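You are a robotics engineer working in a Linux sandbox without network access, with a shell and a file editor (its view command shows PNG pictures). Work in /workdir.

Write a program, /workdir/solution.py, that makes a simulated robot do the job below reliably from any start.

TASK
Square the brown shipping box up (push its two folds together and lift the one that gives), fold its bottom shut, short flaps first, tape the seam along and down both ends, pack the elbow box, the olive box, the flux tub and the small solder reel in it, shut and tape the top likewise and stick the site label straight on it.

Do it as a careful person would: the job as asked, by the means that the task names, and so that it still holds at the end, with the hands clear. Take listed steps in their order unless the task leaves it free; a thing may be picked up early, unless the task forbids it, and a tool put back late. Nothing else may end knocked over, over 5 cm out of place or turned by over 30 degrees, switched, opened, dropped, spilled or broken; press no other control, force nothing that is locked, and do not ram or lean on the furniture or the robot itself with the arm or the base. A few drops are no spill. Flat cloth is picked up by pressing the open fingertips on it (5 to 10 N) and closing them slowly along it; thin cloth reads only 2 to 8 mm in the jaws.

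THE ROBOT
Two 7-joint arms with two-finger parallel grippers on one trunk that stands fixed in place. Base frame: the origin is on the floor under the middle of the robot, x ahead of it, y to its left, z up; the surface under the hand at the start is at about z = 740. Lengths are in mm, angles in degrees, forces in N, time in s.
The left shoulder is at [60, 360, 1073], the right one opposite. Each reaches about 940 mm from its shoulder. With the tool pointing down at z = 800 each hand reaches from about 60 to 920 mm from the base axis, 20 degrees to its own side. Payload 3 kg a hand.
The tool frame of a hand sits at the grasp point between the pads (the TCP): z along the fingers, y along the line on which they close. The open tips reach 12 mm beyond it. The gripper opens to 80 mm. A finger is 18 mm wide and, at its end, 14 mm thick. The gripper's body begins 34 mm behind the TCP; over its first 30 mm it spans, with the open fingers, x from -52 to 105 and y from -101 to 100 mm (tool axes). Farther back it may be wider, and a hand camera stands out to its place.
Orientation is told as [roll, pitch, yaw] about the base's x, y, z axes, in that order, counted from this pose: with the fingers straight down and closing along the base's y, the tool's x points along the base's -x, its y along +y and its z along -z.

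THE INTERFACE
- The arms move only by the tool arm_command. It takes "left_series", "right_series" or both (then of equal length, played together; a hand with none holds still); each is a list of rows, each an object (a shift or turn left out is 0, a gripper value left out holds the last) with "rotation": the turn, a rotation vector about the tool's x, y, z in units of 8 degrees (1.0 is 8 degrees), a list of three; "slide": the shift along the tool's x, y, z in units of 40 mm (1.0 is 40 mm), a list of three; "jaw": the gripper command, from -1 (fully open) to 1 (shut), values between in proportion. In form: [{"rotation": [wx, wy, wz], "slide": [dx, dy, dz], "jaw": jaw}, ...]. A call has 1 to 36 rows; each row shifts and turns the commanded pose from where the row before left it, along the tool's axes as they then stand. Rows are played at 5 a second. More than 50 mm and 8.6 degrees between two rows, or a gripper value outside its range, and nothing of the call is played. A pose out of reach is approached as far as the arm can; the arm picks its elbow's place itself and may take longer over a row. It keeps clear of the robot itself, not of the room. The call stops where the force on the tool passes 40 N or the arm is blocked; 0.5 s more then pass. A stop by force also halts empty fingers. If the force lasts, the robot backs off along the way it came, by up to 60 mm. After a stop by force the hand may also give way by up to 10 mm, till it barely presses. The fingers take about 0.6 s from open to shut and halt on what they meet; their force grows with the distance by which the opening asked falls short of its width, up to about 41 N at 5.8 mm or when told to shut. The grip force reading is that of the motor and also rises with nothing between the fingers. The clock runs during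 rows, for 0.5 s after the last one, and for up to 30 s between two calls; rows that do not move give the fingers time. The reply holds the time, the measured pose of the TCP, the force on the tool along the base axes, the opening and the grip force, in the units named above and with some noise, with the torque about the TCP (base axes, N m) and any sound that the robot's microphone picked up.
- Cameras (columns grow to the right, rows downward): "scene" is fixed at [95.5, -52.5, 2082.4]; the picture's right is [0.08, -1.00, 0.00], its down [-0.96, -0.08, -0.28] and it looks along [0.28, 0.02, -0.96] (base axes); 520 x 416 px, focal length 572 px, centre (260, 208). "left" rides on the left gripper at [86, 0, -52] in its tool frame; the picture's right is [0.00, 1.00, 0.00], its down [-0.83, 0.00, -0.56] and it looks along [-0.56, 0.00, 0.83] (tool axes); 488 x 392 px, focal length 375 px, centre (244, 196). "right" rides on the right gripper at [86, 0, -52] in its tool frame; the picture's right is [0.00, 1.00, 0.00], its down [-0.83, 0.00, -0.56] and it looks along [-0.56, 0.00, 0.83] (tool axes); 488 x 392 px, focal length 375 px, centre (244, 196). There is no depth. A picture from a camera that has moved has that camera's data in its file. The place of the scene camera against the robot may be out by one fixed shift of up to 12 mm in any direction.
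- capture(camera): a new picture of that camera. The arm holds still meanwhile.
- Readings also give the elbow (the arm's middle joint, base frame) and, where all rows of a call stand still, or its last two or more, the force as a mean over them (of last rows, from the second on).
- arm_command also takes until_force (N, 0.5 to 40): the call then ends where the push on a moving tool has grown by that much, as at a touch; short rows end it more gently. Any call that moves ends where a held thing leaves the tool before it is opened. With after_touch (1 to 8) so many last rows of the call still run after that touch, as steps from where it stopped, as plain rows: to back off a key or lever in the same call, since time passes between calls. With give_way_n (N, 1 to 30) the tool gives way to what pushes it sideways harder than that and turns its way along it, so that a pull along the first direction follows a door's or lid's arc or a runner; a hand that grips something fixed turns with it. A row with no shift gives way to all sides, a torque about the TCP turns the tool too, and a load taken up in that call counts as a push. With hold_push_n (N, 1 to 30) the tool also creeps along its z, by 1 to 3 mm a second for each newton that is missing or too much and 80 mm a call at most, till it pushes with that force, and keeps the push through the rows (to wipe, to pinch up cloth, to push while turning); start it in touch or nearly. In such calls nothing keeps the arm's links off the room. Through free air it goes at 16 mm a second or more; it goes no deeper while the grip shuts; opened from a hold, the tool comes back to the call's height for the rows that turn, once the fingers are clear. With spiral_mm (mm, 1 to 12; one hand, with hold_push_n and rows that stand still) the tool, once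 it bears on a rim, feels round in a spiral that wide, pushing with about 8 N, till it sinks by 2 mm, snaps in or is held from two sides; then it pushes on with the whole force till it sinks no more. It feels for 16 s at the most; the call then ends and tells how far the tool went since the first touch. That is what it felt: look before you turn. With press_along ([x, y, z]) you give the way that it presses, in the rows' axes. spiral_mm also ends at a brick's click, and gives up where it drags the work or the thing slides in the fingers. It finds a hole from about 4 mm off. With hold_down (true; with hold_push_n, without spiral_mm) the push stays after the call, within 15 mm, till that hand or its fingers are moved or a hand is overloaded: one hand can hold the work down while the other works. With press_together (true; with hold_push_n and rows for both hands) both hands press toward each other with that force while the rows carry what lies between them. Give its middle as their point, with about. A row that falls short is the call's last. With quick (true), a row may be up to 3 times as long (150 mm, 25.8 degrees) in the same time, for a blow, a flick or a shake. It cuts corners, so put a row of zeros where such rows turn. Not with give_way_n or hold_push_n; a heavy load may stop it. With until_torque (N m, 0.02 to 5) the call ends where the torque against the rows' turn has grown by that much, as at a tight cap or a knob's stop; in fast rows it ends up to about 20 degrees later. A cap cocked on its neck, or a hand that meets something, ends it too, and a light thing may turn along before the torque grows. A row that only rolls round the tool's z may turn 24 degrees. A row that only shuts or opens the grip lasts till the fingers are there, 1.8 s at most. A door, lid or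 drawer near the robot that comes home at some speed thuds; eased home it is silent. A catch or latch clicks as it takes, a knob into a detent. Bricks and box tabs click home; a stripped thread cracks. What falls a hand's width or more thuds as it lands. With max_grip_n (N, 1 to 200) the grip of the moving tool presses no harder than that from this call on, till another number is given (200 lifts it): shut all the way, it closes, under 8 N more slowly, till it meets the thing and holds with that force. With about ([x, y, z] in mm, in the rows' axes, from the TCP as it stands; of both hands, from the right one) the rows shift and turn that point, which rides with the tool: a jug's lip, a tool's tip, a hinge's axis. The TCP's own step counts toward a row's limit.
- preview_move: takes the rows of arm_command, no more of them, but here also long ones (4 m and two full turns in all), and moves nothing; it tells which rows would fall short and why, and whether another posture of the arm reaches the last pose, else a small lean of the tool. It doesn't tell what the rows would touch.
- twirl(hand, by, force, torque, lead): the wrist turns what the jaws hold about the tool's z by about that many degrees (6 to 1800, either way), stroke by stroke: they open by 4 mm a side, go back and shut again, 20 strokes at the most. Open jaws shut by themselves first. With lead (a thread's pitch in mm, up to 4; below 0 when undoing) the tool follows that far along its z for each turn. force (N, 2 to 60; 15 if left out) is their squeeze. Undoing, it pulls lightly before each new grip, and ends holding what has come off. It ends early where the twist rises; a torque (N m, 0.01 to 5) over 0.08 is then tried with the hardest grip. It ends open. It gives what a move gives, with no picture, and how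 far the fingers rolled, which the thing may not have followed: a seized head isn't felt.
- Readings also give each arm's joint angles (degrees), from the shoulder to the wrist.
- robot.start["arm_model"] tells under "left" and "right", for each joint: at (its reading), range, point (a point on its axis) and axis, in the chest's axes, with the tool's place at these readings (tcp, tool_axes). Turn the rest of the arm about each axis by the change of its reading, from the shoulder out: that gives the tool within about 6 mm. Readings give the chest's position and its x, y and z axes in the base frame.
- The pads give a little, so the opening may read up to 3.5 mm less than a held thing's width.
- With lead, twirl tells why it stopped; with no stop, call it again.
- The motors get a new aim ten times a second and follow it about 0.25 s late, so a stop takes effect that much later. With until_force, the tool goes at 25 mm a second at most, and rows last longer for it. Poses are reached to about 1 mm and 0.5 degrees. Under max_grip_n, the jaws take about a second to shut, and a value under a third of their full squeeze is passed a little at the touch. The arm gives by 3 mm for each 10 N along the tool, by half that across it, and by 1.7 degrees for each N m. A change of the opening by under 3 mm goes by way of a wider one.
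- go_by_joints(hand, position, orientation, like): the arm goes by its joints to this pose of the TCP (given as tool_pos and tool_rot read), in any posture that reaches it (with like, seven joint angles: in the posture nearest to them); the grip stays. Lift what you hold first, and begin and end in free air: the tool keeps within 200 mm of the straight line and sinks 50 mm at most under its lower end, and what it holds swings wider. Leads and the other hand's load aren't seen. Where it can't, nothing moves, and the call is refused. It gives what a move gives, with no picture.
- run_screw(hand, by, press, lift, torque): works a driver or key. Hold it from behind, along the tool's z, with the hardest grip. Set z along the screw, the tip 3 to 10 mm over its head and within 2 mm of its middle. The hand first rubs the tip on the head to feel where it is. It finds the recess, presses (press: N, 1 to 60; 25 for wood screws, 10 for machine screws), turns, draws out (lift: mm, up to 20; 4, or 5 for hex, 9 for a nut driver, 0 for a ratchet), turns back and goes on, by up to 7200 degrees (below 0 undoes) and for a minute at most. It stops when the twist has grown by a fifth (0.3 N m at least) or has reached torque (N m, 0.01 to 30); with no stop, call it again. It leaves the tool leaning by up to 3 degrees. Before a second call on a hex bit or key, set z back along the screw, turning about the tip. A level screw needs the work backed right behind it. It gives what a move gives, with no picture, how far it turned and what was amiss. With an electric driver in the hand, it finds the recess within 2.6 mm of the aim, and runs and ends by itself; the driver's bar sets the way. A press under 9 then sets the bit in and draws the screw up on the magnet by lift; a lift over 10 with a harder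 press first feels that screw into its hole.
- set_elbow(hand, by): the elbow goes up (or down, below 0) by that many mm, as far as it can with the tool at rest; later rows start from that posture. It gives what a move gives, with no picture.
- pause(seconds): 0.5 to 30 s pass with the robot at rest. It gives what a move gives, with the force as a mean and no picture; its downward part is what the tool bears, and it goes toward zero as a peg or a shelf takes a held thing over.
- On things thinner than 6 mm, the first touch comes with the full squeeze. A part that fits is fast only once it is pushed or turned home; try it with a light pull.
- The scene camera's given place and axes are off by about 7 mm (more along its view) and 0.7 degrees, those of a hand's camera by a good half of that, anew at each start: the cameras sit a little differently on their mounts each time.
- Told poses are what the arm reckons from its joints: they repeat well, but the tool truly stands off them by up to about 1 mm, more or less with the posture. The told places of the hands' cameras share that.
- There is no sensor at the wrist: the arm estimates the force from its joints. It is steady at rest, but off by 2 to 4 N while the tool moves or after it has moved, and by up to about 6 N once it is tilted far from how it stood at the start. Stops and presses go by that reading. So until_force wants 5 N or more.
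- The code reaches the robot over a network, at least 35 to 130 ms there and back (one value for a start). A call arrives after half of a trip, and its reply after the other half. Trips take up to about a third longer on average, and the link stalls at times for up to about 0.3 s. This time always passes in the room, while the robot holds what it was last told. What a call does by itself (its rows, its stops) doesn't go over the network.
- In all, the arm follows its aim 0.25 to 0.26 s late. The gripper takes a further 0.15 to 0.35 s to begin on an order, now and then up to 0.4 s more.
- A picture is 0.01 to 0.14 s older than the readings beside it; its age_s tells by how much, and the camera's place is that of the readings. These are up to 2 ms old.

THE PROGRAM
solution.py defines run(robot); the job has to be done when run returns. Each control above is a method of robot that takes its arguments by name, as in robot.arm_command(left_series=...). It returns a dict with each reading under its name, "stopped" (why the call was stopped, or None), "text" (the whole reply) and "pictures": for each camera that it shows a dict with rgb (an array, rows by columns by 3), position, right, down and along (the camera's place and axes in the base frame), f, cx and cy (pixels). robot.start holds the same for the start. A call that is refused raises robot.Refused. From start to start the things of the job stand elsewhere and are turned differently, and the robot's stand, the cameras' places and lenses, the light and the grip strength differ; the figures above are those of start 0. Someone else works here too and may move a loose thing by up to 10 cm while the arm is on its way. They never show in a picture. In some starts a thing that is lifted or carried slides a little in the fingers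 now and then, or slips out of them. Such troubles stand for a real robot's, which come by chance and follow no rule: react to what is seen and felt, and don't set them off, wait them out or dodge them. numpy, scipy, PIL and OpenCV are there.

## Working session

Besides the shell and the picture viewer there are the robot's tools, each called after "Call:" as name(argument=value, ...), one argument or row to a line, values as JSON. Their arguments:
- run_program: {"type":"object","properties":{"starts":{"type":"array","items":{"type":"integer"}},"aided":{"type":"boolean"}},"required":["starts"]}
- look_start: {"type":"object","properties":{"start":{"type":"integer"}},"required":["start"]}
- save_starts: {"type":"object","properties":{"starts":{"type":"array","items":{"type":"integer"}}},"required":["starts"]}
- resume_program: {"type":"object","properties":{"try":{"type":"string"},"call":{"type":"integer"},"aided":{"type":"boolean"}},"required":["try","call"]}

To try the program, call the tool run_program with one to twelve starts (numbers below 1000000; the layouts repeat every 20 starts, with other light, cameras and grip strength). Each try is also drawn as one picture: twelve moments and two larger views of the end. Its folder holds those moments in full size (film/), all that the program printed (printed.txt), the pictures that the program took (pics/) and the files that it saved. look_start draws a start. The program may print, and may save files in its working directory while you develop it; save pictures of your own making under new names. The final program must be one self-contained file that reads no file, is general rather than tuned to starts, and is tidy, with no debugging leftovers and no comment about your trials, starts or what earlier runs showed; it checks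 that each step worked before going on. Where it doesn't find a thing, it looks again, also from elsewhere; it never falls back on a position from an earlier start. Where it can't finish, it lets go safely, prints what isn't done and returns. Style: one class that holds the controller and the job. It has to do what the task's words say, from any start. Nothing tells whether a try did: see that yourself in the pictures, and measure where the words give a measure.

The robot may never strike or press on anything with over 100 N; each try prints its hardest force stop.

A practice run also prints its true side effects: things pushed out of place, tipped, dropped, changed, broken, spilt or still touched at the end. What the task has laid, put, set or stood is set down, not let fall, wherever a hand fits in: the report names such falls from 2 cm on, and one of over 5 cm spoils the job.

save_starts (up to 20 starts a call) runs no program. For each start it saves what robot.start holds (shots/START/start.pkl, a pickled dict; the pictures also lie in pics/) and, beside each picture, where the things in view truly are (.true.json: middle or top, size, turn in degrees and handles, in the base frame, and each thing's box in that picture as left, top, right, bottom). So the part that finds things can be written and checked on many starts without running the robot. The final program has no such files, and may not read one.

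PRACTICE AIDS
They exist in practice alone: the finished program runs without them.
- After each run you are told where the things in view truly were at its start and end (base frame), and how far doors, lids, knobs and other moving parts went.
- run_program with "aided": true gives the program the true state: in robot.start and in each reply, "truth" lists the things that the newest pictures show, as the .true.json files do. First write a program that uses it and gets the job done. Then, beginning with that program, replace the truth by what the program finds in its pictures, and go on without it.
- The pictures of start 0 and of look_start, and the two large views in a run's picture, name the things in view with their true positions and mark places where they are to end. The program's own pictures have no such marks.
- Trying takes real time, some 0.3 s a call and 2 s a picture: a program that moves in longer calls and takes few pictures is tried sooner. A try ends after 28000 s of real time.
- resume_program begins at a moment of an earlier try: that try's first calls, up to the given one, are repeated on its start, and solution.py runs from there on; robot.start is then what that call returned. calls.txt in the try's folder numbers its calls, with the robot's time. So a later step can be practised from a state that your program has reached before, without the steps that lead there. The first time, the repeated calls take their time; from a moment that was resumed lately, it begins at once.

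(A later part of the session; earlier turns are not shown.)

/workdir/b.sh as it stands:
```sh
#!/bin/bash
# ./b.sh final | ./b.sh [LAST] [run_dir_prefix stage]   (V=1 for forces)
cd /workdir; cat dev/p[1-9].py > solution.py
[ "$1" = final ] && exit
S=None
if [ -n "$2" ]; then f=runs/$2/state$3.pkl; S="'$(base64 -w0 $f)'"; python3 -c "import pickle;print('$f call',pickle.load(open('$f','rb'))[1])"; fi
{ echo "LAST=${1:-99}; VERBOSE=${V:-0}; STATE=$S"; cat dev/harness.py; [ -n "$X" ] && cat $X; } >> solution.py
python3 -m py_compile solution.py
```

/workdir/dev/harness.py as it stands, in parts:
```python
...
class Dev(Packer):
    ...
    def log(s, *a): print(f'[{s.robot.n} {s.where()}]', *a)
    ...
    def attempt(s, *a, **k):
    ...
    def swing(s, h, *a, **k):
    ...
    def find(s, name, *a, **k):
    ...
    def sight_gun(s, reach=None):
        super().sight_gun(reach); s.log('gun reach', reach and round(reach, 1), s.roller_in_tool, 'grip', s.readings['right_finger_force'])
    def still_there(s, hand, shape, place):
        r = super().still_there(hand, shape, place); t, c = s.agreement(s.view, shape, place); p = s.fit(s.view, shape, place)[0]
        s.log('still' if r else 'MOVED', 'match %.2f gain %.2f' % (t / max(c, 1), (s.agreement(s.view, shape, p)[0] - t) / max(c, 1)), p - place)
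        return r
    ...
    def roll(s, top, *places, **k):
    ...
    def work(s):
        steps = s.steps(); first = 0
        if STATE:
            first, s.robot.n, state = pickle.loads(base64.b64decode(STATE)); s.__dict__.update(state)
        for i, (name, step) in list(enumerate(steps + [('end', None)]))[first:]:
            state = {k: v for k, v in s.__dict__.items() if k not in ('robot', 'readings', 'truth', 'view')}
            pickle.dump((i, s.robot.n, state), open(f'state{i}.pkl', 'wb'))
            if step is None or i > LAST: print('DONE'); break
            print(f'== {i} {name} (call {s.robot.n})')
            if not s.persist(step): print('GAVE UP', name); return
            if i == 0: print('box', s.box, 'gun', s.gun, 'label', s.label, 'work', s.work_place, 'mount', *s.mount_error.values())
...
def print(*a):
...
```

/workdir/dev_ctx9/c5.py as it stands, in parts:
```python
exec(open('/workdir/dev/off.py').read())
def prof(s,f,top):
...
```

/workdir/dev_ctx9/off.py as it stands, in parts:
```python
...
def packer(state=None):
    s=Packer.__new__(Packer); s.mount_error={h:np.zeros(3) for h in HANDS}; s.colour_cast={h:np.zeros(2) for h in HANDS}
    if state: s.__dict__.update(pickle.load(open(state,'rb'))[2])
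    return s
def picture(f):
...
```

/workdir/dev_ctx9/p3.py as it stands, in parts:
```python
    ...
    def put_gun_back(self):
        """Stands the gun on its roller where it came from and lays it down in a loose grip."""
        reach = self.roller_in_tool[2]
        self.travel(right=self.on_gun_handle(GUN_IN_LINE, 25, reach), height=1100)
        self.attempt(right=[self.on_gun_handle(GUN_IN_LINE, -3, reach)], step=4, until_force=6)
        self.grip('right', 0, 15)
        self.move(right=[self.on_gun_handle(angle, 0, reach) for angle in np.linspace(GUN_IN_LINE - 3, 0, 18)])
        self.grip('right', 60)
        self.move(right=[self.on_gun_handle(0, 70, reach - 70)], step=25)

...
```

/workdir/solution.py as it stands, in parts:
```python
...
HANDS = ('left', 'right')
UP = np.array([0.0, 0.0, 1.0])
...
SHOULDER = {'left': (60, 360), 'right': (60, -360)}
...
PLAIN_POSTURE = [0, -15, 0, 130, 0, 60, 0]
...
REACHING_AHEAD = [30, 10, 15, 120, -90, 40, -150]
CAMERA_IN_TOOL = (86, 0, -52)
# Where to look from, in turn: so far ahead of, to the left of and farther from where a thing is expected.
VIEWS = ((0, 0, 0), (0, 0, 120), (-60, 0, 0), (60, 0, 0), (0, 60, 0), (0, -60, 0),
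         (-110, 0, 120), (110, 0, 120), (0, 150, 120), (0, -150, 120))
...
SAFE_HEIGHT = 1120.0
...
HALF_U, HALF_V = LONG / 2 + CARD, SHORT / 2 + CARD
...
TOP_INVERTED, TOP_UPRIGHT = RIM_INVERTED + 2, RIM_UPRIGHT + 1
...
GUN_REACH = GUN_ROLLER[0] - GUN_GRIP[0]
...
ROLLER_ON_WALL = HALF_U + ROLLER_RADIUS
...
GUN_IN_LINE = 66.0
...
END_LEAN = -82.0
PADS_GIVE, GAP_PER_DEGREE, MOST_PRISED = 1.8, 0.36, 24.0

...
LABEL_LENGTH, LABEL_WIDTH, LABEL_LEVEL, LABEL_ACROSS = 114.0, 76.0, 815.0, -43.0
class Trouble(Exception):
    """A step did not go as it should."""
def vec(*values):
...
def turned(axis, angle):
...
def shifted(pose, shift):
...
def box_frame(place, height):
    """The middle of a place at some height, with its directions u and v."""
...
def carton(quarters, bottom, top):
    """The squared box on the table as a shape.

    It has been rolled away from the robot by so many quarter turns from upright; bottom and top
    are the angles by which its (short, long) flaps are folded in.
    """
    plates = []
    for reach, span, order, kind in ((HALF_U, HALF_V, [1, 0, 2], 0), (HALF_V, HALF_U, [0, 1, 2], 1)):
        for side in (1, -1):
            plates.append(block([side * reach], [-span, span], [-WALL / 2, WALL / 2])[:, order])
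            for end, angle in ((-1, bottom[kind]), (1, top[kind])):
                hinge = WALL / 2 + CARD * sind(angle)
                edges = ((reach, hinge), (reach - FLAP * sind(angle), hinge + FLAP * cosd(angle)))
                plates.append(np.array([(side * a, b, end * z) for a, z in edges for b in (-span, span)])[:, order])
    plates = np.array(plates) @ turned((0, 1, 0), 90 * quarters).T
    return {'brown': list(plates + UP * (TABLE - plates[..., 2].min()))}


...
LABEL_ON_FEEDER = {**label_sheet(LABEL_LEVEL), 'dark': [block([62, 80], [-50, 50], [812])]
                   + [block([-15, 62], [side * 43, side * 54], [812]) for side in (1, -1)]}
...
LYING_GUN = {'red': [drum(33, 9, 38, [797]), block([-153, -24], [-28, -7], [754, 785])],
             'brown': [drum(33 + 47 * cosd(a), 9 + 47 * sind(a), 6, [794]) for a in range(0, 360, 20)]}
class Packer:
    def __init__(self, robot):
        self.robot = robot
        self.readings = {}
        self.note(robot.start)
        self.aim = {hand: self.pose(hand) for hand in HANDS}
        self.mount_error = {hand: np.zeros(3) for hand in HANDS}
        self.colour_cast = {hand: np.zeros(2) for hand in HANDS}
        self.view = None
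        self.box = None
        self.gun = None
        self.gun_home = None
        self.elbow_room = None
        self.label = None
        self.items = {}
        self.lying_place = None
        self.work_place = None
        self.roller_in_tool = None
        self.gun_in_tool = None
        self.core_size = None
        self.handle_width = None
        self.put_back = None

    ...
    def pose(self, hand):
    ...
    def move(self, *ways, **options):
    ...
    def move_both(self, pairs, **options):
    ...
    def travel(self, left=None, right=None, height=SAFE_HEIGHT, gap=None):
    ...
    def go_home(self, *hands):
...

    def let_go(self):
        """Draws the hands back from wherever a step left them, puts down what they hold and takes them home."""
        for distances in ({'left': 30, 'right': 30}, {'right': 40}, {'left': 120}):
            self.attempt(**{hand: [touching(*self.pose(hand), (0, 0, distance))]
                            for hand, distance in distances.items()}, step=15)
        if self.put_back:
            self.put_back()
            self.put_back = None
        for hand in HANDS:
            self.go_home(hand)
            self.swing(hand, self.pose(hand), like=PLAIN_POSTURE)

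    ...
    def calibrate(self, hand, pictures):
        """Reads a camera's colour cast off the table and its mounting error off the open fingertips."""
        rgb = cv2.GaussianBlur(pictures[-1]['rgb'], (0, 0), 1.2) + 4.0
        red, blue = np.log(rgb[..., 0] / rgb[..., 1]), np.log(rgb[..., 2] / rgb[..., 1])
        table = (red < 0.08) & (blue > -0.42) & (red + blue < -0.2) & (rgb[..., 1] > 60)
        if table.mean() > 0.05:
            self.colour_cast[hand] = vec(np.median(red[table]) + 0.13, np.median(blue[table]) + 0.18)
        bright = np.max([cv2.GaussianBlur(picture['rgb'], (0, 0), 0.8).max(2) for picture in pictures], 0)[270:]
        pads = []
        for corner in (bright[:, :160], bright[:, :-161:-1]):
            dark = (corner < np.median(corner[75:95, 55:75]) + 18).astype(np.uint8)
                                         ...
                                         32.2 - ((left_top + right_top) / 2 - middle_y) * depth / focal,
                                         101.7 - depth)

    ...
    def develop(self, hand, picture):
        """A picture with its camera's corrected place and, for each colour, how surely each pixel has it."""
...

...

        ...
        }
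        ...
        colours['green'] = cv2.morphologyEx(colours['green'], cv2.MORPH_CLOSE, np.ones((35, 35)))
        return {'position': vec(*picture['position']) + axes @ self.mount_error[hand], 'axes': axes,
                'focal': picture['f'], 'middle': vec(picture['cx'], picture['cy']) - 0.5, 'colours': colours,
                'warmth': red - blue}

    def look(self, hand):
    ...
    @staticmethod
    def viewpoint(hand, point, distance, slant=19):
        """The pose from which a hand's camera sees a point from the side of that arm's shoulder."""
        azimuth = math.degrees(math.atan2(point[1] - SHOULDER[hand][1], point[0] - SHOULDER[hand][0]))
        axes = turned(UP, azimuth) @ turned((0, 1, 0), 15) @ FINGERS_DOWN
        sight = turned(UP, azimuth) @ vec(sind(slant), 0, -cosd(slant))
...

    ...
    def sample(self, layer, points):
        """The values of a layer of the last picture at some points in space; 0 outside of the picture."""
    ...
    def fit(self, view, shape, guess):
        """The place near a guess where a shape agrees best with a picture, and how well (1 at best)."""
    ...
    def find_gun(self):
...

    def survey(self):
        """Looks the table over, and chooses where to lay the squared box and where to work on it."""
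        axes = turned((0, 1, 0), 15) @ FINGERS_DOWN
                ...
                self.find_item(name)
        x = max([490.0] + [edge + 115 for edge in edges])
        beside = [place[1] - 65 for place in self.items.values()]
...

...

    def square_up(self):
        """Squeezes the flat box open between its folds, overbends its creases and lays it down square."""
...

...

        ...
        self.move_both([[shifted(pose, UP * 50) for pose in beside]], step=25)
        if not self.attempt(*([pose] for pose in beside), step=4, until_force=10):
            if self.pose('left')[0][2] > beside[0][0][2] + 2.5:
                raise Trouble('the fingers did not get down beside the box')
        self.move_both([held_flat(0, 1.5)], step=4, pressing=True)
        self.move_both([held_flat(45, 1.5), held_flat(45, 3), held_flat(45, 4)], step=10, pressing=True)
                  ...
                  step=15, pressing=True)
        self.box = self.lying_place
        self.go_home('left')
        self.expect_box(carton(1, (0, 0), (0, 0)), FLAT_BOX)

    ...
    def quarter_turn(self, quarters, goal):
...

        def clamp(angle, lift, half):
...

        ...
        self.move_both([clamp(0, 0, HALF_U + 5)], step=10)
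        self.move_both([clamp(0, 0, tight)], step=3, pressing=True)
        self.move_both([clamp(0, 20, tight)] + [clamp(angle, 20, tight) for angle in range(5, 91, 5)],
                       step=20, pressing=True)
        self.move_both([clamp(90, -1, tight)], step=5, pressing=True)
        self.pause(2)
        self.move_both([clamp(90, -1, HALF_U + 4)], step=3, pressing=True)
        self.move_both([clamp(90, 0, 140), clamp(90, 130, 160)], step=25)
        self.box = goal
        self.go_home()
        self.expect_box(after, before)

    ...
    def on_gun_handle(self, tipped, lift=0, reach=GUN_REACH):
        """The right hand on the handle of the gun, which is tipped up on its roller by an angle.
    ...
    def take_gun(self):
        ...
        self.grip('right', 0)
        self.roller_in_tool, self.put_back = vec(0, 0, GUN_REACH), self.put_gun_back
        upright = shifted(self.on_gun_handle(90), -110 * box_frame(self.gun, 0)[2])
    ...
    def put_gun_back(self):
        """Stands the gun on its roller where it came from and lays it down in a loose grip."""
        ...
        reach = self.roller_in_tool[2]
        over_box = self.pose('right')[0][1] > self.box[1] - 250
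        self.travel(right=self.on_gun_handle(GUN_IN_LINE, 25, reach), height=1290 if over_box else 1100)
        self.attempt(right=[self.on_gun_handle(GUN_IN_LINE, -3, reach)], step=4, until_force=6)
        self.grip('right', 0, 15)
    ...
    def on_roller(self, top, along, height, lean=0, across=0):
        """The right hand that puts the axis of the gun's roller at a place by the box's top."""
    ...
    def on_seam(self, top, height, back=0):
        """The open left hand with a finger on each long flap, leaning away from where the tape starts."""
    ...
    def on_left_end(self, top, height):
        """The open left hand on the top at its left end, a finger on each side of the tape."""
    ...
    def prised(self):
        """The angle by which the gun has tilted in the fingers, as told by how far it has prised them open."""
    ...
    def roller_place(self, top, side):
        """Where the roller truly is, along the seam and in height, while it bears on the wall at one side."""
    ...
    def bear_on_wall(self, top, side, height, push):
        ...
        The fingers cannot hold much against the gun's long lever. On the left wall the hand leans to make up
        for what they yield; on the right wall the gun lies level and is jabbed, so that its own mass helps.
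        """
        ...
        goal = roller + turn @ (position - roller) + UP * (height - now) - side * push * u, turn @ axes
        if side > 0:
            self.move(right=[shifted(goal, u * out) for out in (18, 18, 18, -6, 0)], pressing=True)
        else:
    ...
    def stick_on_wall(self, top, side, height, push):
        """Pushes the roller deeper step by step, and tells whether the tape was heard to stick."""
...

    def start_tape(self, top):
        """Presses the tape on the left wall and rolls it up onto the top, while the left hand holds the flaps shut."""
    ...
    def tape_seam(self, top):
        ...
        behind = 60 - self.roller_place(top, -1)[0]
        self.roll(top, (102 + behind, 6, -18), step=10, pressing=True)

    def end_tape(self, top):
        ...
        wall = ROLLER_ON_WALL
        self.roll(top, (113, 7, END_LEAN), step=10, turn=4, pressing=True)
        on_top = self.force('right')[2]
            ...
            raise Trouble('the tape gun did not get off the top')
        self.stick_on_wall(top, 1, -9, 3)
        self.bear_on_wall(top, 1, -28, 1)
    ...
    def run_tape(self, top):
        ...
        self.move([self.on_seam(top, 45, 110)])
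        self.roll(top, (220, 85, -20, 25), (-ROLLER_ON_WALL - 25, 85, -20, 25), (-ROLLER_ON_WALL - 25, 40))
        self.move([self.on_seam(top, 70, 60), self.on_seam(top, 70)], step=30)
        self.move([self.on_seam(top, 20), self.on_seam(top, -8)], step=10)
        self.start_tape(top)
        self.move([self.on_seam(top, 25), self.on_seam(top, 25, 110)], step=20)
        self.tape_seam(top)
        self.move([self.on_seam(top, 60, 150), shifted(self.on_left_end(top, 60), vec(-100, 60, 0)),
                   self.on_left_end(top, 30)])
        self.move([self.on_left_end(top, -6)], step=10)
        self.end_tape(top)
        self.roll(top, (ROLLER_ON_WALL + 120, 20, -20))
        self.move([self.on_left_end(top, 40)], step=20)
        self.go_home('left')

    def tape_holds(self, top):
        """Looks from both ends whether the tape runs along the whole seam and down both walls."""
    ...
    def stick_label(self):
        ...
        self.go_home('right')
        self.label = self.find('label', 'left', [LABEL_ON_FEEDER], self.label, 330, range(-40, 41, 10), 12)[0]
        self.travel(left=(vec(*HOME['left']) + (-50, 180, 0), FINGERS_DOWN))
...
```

```bash
cd /workdir && cat > dev/ed.py <<'E'
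def sub(f, a, b):
    s = open(f).read(); assert s.count(a) == 1, (f, a, s.count(a)); open(f, 'w').write(s.replace(a, b))
def swap(f, first, after, new):
    s = open(f).read(); a = s.index(first); b = s.index(after, a + 1) if after else len(s); open(f, 'w').write(s[:a] + new + s[b:])
p1, p2, p3, p4, p5, p9 = (f'dev/p{i}.py' for i in (1, 2, 3, 4, 5, 9)); h = 'dev/harness.py'
E
python3 - <<'E'
exec(open('dev/ed.py').read())
sub(p1, "for a, z in edges for b in (-span, span)])[:, order])", "for a, z in edges\n                                        for b in (4 - span, span - 4)])[:, order])")
sub(p1, "CAMERA_IN_TOOL = (86, 0, -52)\n", "CAMERA_IN_TOOL = (86, 0, -52)\nFINGERTIP_DEPTH = 101.7\n")
sub(p1, "101.7 - depth)", "FINGERTIP_DEPTH - depth)")
sub(p1, """        self.colour_cast = {""", """        self.sight_error = {hand: np.zeros(2) for hand in HANDS}
        self.colour_cast = {""")
sub(p1, """        return {'position': vec(*picture['position']) + axes @ self.mount_error[hand], 'axes': axes,
                'focal': picture['f'], 'middle': vec(picture['cx'], picture['cy']) - 0.5, 'colours': colours,
                'warmth': red - blue}
""", """        offset = self.mount_error[hand] - np.append(self.sight_error[hand], 0) * FINGERTIP_DEPTH
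        return {'position': vec(*picture['position']) + axes @ offset, 'axes': axes, 'focal': picture['f'],
                'middle': vec(picture['cx'], picture['cy']) - 0.5 - self.sight_error[hand] * picture['f'],
                'colours': colours, 'warmth': red - blue, 'brightness': np.log(rgb[..., 1])}
""")
sub(p1, '''    def viewpoint(hand, point, distance, slant=19):
        """The pose from which a hand's camera sees a point from the side of that arm's shoulder."""
        azimuth = math.degrees(math.atan2(point[1] - SHOULDER[hand][1], point[0] - SHOULDER[hand][0]))
''', '''    def viewpoint(hand, point, distance, slant=19, around=0):
        """The pose from which a hand's camera sees a point, from the side of that arm's shoulder or around it."""
        azimuth = around + math.degrees(math.atan2(point[1] - SHOULDER[hand][1], point[0] - SHOULDER[hand][0]))
''')
sub(p1, """    def survey(self):
""", '''    def find_label(self):
        self.label = self.find('label', 'left', [LABEL_ON_FEEDER], self.label, 330, range(-40, 41, 10), 12)[0]

    def align_camera(self, hand, shape, place, level, around):
        """Finds how a camera is tilted on its mount: seen from two sides, a thing must lie at one place."""
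        point = vec(place[0], place[1], level)
        places, levers = [], []
        for angle in (0, around):
            self.travel(**{hand: self.viewpoint(hand, point, 400, 19, angle)}, gap=80)
            view = self.look(hand)
            seen, match = self.fit(view, shape, place)
            if match < 0.5:
                return
            axes = view['axes']
            places.append(seen[:2])
            levers.append((400 - FINGERTIP_DEPTH) * (axes - np.outer(axes[:, 2], axes[2] / axes[2, 2]))[:2, :2])
        tilt = np.linalg.solve(levers[0] - levers[1], places[1] - places[0])
        if np.linalg.norm(tilt) < math.radians(2):
            self.sight_error[hand] += tilt

    def align_cameras(self):
        self.find_gun()
        self.align_camera('right', LYING_GUN, self.gun, 797, 130)
        self.go_home('right')
        self.find_label()
        self.align_camera('left', LABEL_ON_FEEDER, self.label, LABEL_LEVEL, -130)

    def survey(self):
''')
sub(p5, "self.label = self.find('label', 'left', [LABEL_ON_FEEDER], self.label, 330, range(-40, 41, 10), 12)[0]", "self.find_label()")
sub(p1, """        x = max([490.0]""", """        self.align_cameras()
        x = max([490.0]""")
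swap(p1, "    def let_go(self):", "    # ----", '''    def withdraw(self, step=15, **shifts):
        """Shifts hands from where they stand, as far as they get."""
        self.attempt(**{hand: [shifted(self.pose(hand), shift)] for hand, shift in shifts.items()}, step=step)

    def let_go(self):
        """Puts down what the hands hold, lifts them from wherever a step left them and takes them home."""
        if self.release:
            self.release()
            self.release = None
        self.withdraw(**{hand: UP * np.clip(SAFE_HEIGHT - self.pose(hand)[0][2], 0, 200) for hand in HANDS})
        for hand in HANDS:
            self.go_home(hand)
            self.swing(hand, self.pose(hand), like=PLAIN_POSTURE)

''')
sub(p1, "self.put_back = None", "self.release = None")

sub(p2, """    def square_up(self):""", '''    def part_hands(self):
        """Sets down the box that is held between the hands."""
        self.attempt(*([shifted(self.pose(hand), -UP * 40)] for hand in HANDS), step=2, until_force=6)
        self.withdraw(5, left=vec(0, 22, 3), right=vec(0, -22, 3))

    def square_up(self):''')
sub(p2, """        if not self.attempt(*([pose] for pose in beside), step=4, until_force=10):
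            if self.pose('left')[0][2] > beside[0][0][2] + 2.5:
                raise Trouble('the fingers did not get down beside the box')
""", """        self.move_both([[shifted(pose, UP * 6) for pose in beside]], step=4, until_force=10)
        if not self.attempt(*([pose] for pose in beside), step=1, until_force=10):
            if self.pose('left')[0][2] > beside[0][0][2] + 2.5:
                raise Trouble('the fingers did not get down beside the box')
        self.release = self.part_hands
""")
sub(p2, """        self.box = self.lying_place
""", """        self.box, self.release = self.lying_place, None
""")
sub(p2, """        self.move_both([clamp(0, 0, tight)], step=3, pressing=True)
        self.move_both([clamp(0, 20, tight)] + [clamp(angle, 20, tight) for angle in range(5, 91, 5)],
                       step=20, pressing=True)
""", """        self.release = self.part_hands
        self.move_both([clamp(0, 0, tight)], step=3, pressing=True)
        self.move_both([clamp(0, lift, tight) for lift in (2, 6, 12, 20)]
                       + [clamp(angle, 20, tight) for angle in range(5, 91, 5)], step=20, pressing=True)
""")
sub(p2, """        self.move_both([clamp(90, 0, 140), clamp(90, 130, 160)], step=25)
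        self.box = goal
""", """        self.box, self.release = goal, None
        self.move_both([clamp(90, 0, 140), clamp(90, 130, 160)], step=25)
""")

sub(p3, "self.roller_in_tool, self.put_back = vec(0, 0, GUN_REACH), self.put_gun_back", "self.roller_in_tool, self.release = vec(0, 0, GUN_REACH), self.put_gun_back")
sub(p3, "self.put_back = None", "self.release = None")
sub(p3, """        over_box = self.pose('right')[0][1] > self.box[1] - 250
        self.travel(right=self.on_gun_handle(GUN_IN_LINE, 25, reach), height=1290 if over_box else 1100)
""", """        self.travel(right=self.on_gun_handle(GUN_IN_LINE, 25, reach), height=1100)
""")
sub(p3, """        if side > 0:
            self.move(right=[shifted(goal, u * out)""", """        if side > 0 and (self.readings['right_finger_force'] < WEAK_GRIP or self.prised() > 2):
            self.move(right=[shifted(goal, u * out)""")
sub(p3, "on the right wall the gun lies level and is jabbed, so that its own mass helps.", "on the right wall the gun lies level, and a weak grip jabs it so that its mass helps.")
sub(p1, "PADS_GIVE, GAP", "WEAK_GRIP = 31.0\nPADS_GIVE, GAP")
sub(p3, """    def start_tape(self, top):""", '''    def sight_seam(self, top):
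        """Corrects the place of the box by its seam, which shows as a dark line in one picture with the gun."""
        self.sight_gun()
        middle, u, v = box_frame(self.box, top - 1)
        pivot = middle - u * 66

        def darkness(line):
            across, turn = line
            points = pivot + v * across + np.outer(np.arange(-45, 46, 3), turned(UP, turn) @ u)
            on, *beside = (self.sample(self.view['brightness'], points + v * aside) for aside in (0, -3, 3))
            return np.clip(np.min(beside, 0) - on, -0.3, 0.3).mean()

        lines = [(across, turn) for across in np.arange(-24, 24, 0.5) for turn in np.arange(-6, 6, 0.5)]
        across, turn = max(lines, key=darkness)
        if darkness((across, turn)) > 0.03:
            self.box = np.append((pivot + v * across + turned(UP, turn) @ u * 66)[:2], self.box[2] + turn)

    def start_tape(self, top):''')
swap(p3, "        self.roll(top, (113, 7, END_LEAN)", "        self.stick_on_wall(top, 1, -9, 3)", """        behind = self.roller_behind()
        self.roll(top, (HALF_U + behind, 7, -18), (wall + behind, 11, -18), step=4, pressing=True)
        self.roll(top, (wall + 10, 10, -40), (wall + 10, 2, END_LEAN), step=10, turn=4)
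""".replace("        behind = self.roller_behind()\n", "").replace(" + behind", " + 6"))
sub(p3, """        self.move([self.on_seam(top, 20), self.on_seam(top, -8)], step=10)
""", """        self.move([self.on_seam(top, 20), self.on_seam(top, -8)], step=10)
        self.sight_seam(top)
""")
sub(p3, """                   self.on_left_end(top, 30)])
        self.move([self.on_left_end(top, -6)], step=10)
""", """                   self.on_left_end(top, 30), self.on_left_end(top, 10)])
        self.move([self.on_left_end(top, -5.5)], step=2)
""")
sub(p3, """        self.roll(top, (220, 85, -20, 25), (-ROLLER_ON_WALL - 25""", """        self.release = lambda: self.break_off_taping(top)
        self.roll(top, (220, 85, -20, 25), (-ROLLER_ON_WALL - 25""")
sub(p3, """        self.roll(top, (ROLLER_ON_WALL + 120, 20, -20))
""", """        self.roll(top, (ROLLER_ON_WALL + 120, 20, -20))
        self.release = self.put_gun_back
""")
sub(p3, """    def tape_holds(self, top):""", '''    def break_off_taping(self, top):
        """Takes the gun off the box while that is still held, then the left hand, and puts the gun back."""
        side = np.sign(self.roller_place(top, 0)[0])
        _, u, v = box_frame(self.box, top)
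        if self.roller_place(top, 0)[1] < 5:
            self.withdraw(8, right=u * side * 30)
        self.withdraw(right=UP * max(40 - self.roller_place(top, 0)[1], 0))
        if self.pose('left')[0][2] < top + 50:
            self.withdraw(left=UP * (top + 80 - self.pose('left')[0][2]))
            self.withdraw(left=-v * 110 - u * 40)
        along = self.roller_place(top, 0)[0]
        self.attempt(right=[self.on_roller(top, min(along, 220), 85, -20, 25), self.on_roller(top, 220, 85, -20, 25),
                            self.on_roller(top, 300, 85, -10)])
        self.release = self.put_gun_back
        self.put_gun_back()

    def tape_holds(self, top):''')
s = open(p4).read().replace('self.put_back', 'self.release'); open(p4, 'w').write(s)
sub(h, """    def still_there(s""", """    def sight_seam(s, top):
        b = s.box; super().sight_seam(top); s.log('seam', s.box - b, 'true', s.truth.get('box inside', {}).get('top'), s.box)
    def align_camera(s, h, *a):
        super().align_camera(h, *a); s.log('aligned', h, np.degrees(s.sight_error[h]).round(2))
    def still_there(s""")
sub(h, "s.__dict__.update(state)", "s.__dict__.update(state); s.release = None")
E
./b.sh; cat > dev/c1.py <<'E'
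exec(open('dev/off.py').read().replace("s.colour_cast={","s.sight_error={h:np.zeros(2) for h in HANDS}; s.colour_cast={"))
s=packer('runs/089_start112/state4.pkl'); s.box=vec(499.7,-151.4,-5.2)
s.view=s.develop('right',picture('runs/090_start112/pics/117_right.png')); s.sight_gun=lambda:None
import time; t=time.time(); s.sight_seam(TOP_INVERTED); print(s.box, time.time()-t)
E
python3 dev/c1.py; sed -i 's/s.colour_cast={/s.sight_error={h:np.zeros(2) for h in HANDS}; s.colour_cast={/' dev/off.py; grep -A12 "def end_tape" solution.py
```

```text
[ 486.7 -150.2   -5.7] 0.25437164306640625
    def end_tape(self, top):
        """Rolls the tape over the right edge and down the wall, and cuts it by raising the gun's handle."""
        wall = ROLLER_ON_WALL
        self.roll(top, (HALF_U + 6, 7, -18), (wall + 6, 11, -18), step=4, pressing=True)
        self.roll(top, (wall + 10, 10, -40), (wall + 10, 2, END_LEAN), step=10, turn=4)
        self.stick_on_wall(top, 1, -9, 3)
        self.bear_on_wall(top, 1, -28, 1)
        self.stick_on_wall(top, 1, -TAIL, 2)
        wall = self.roller_place(top, 1)[0]
        self.roll(top, (wall - 8, -TAIL, -41), step=6, turn=3, pressing=True)
        self.roll(top, (wall + 65, -TAIL, -37), step=10, pressing=True)

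    def run_tape(self, top):
```

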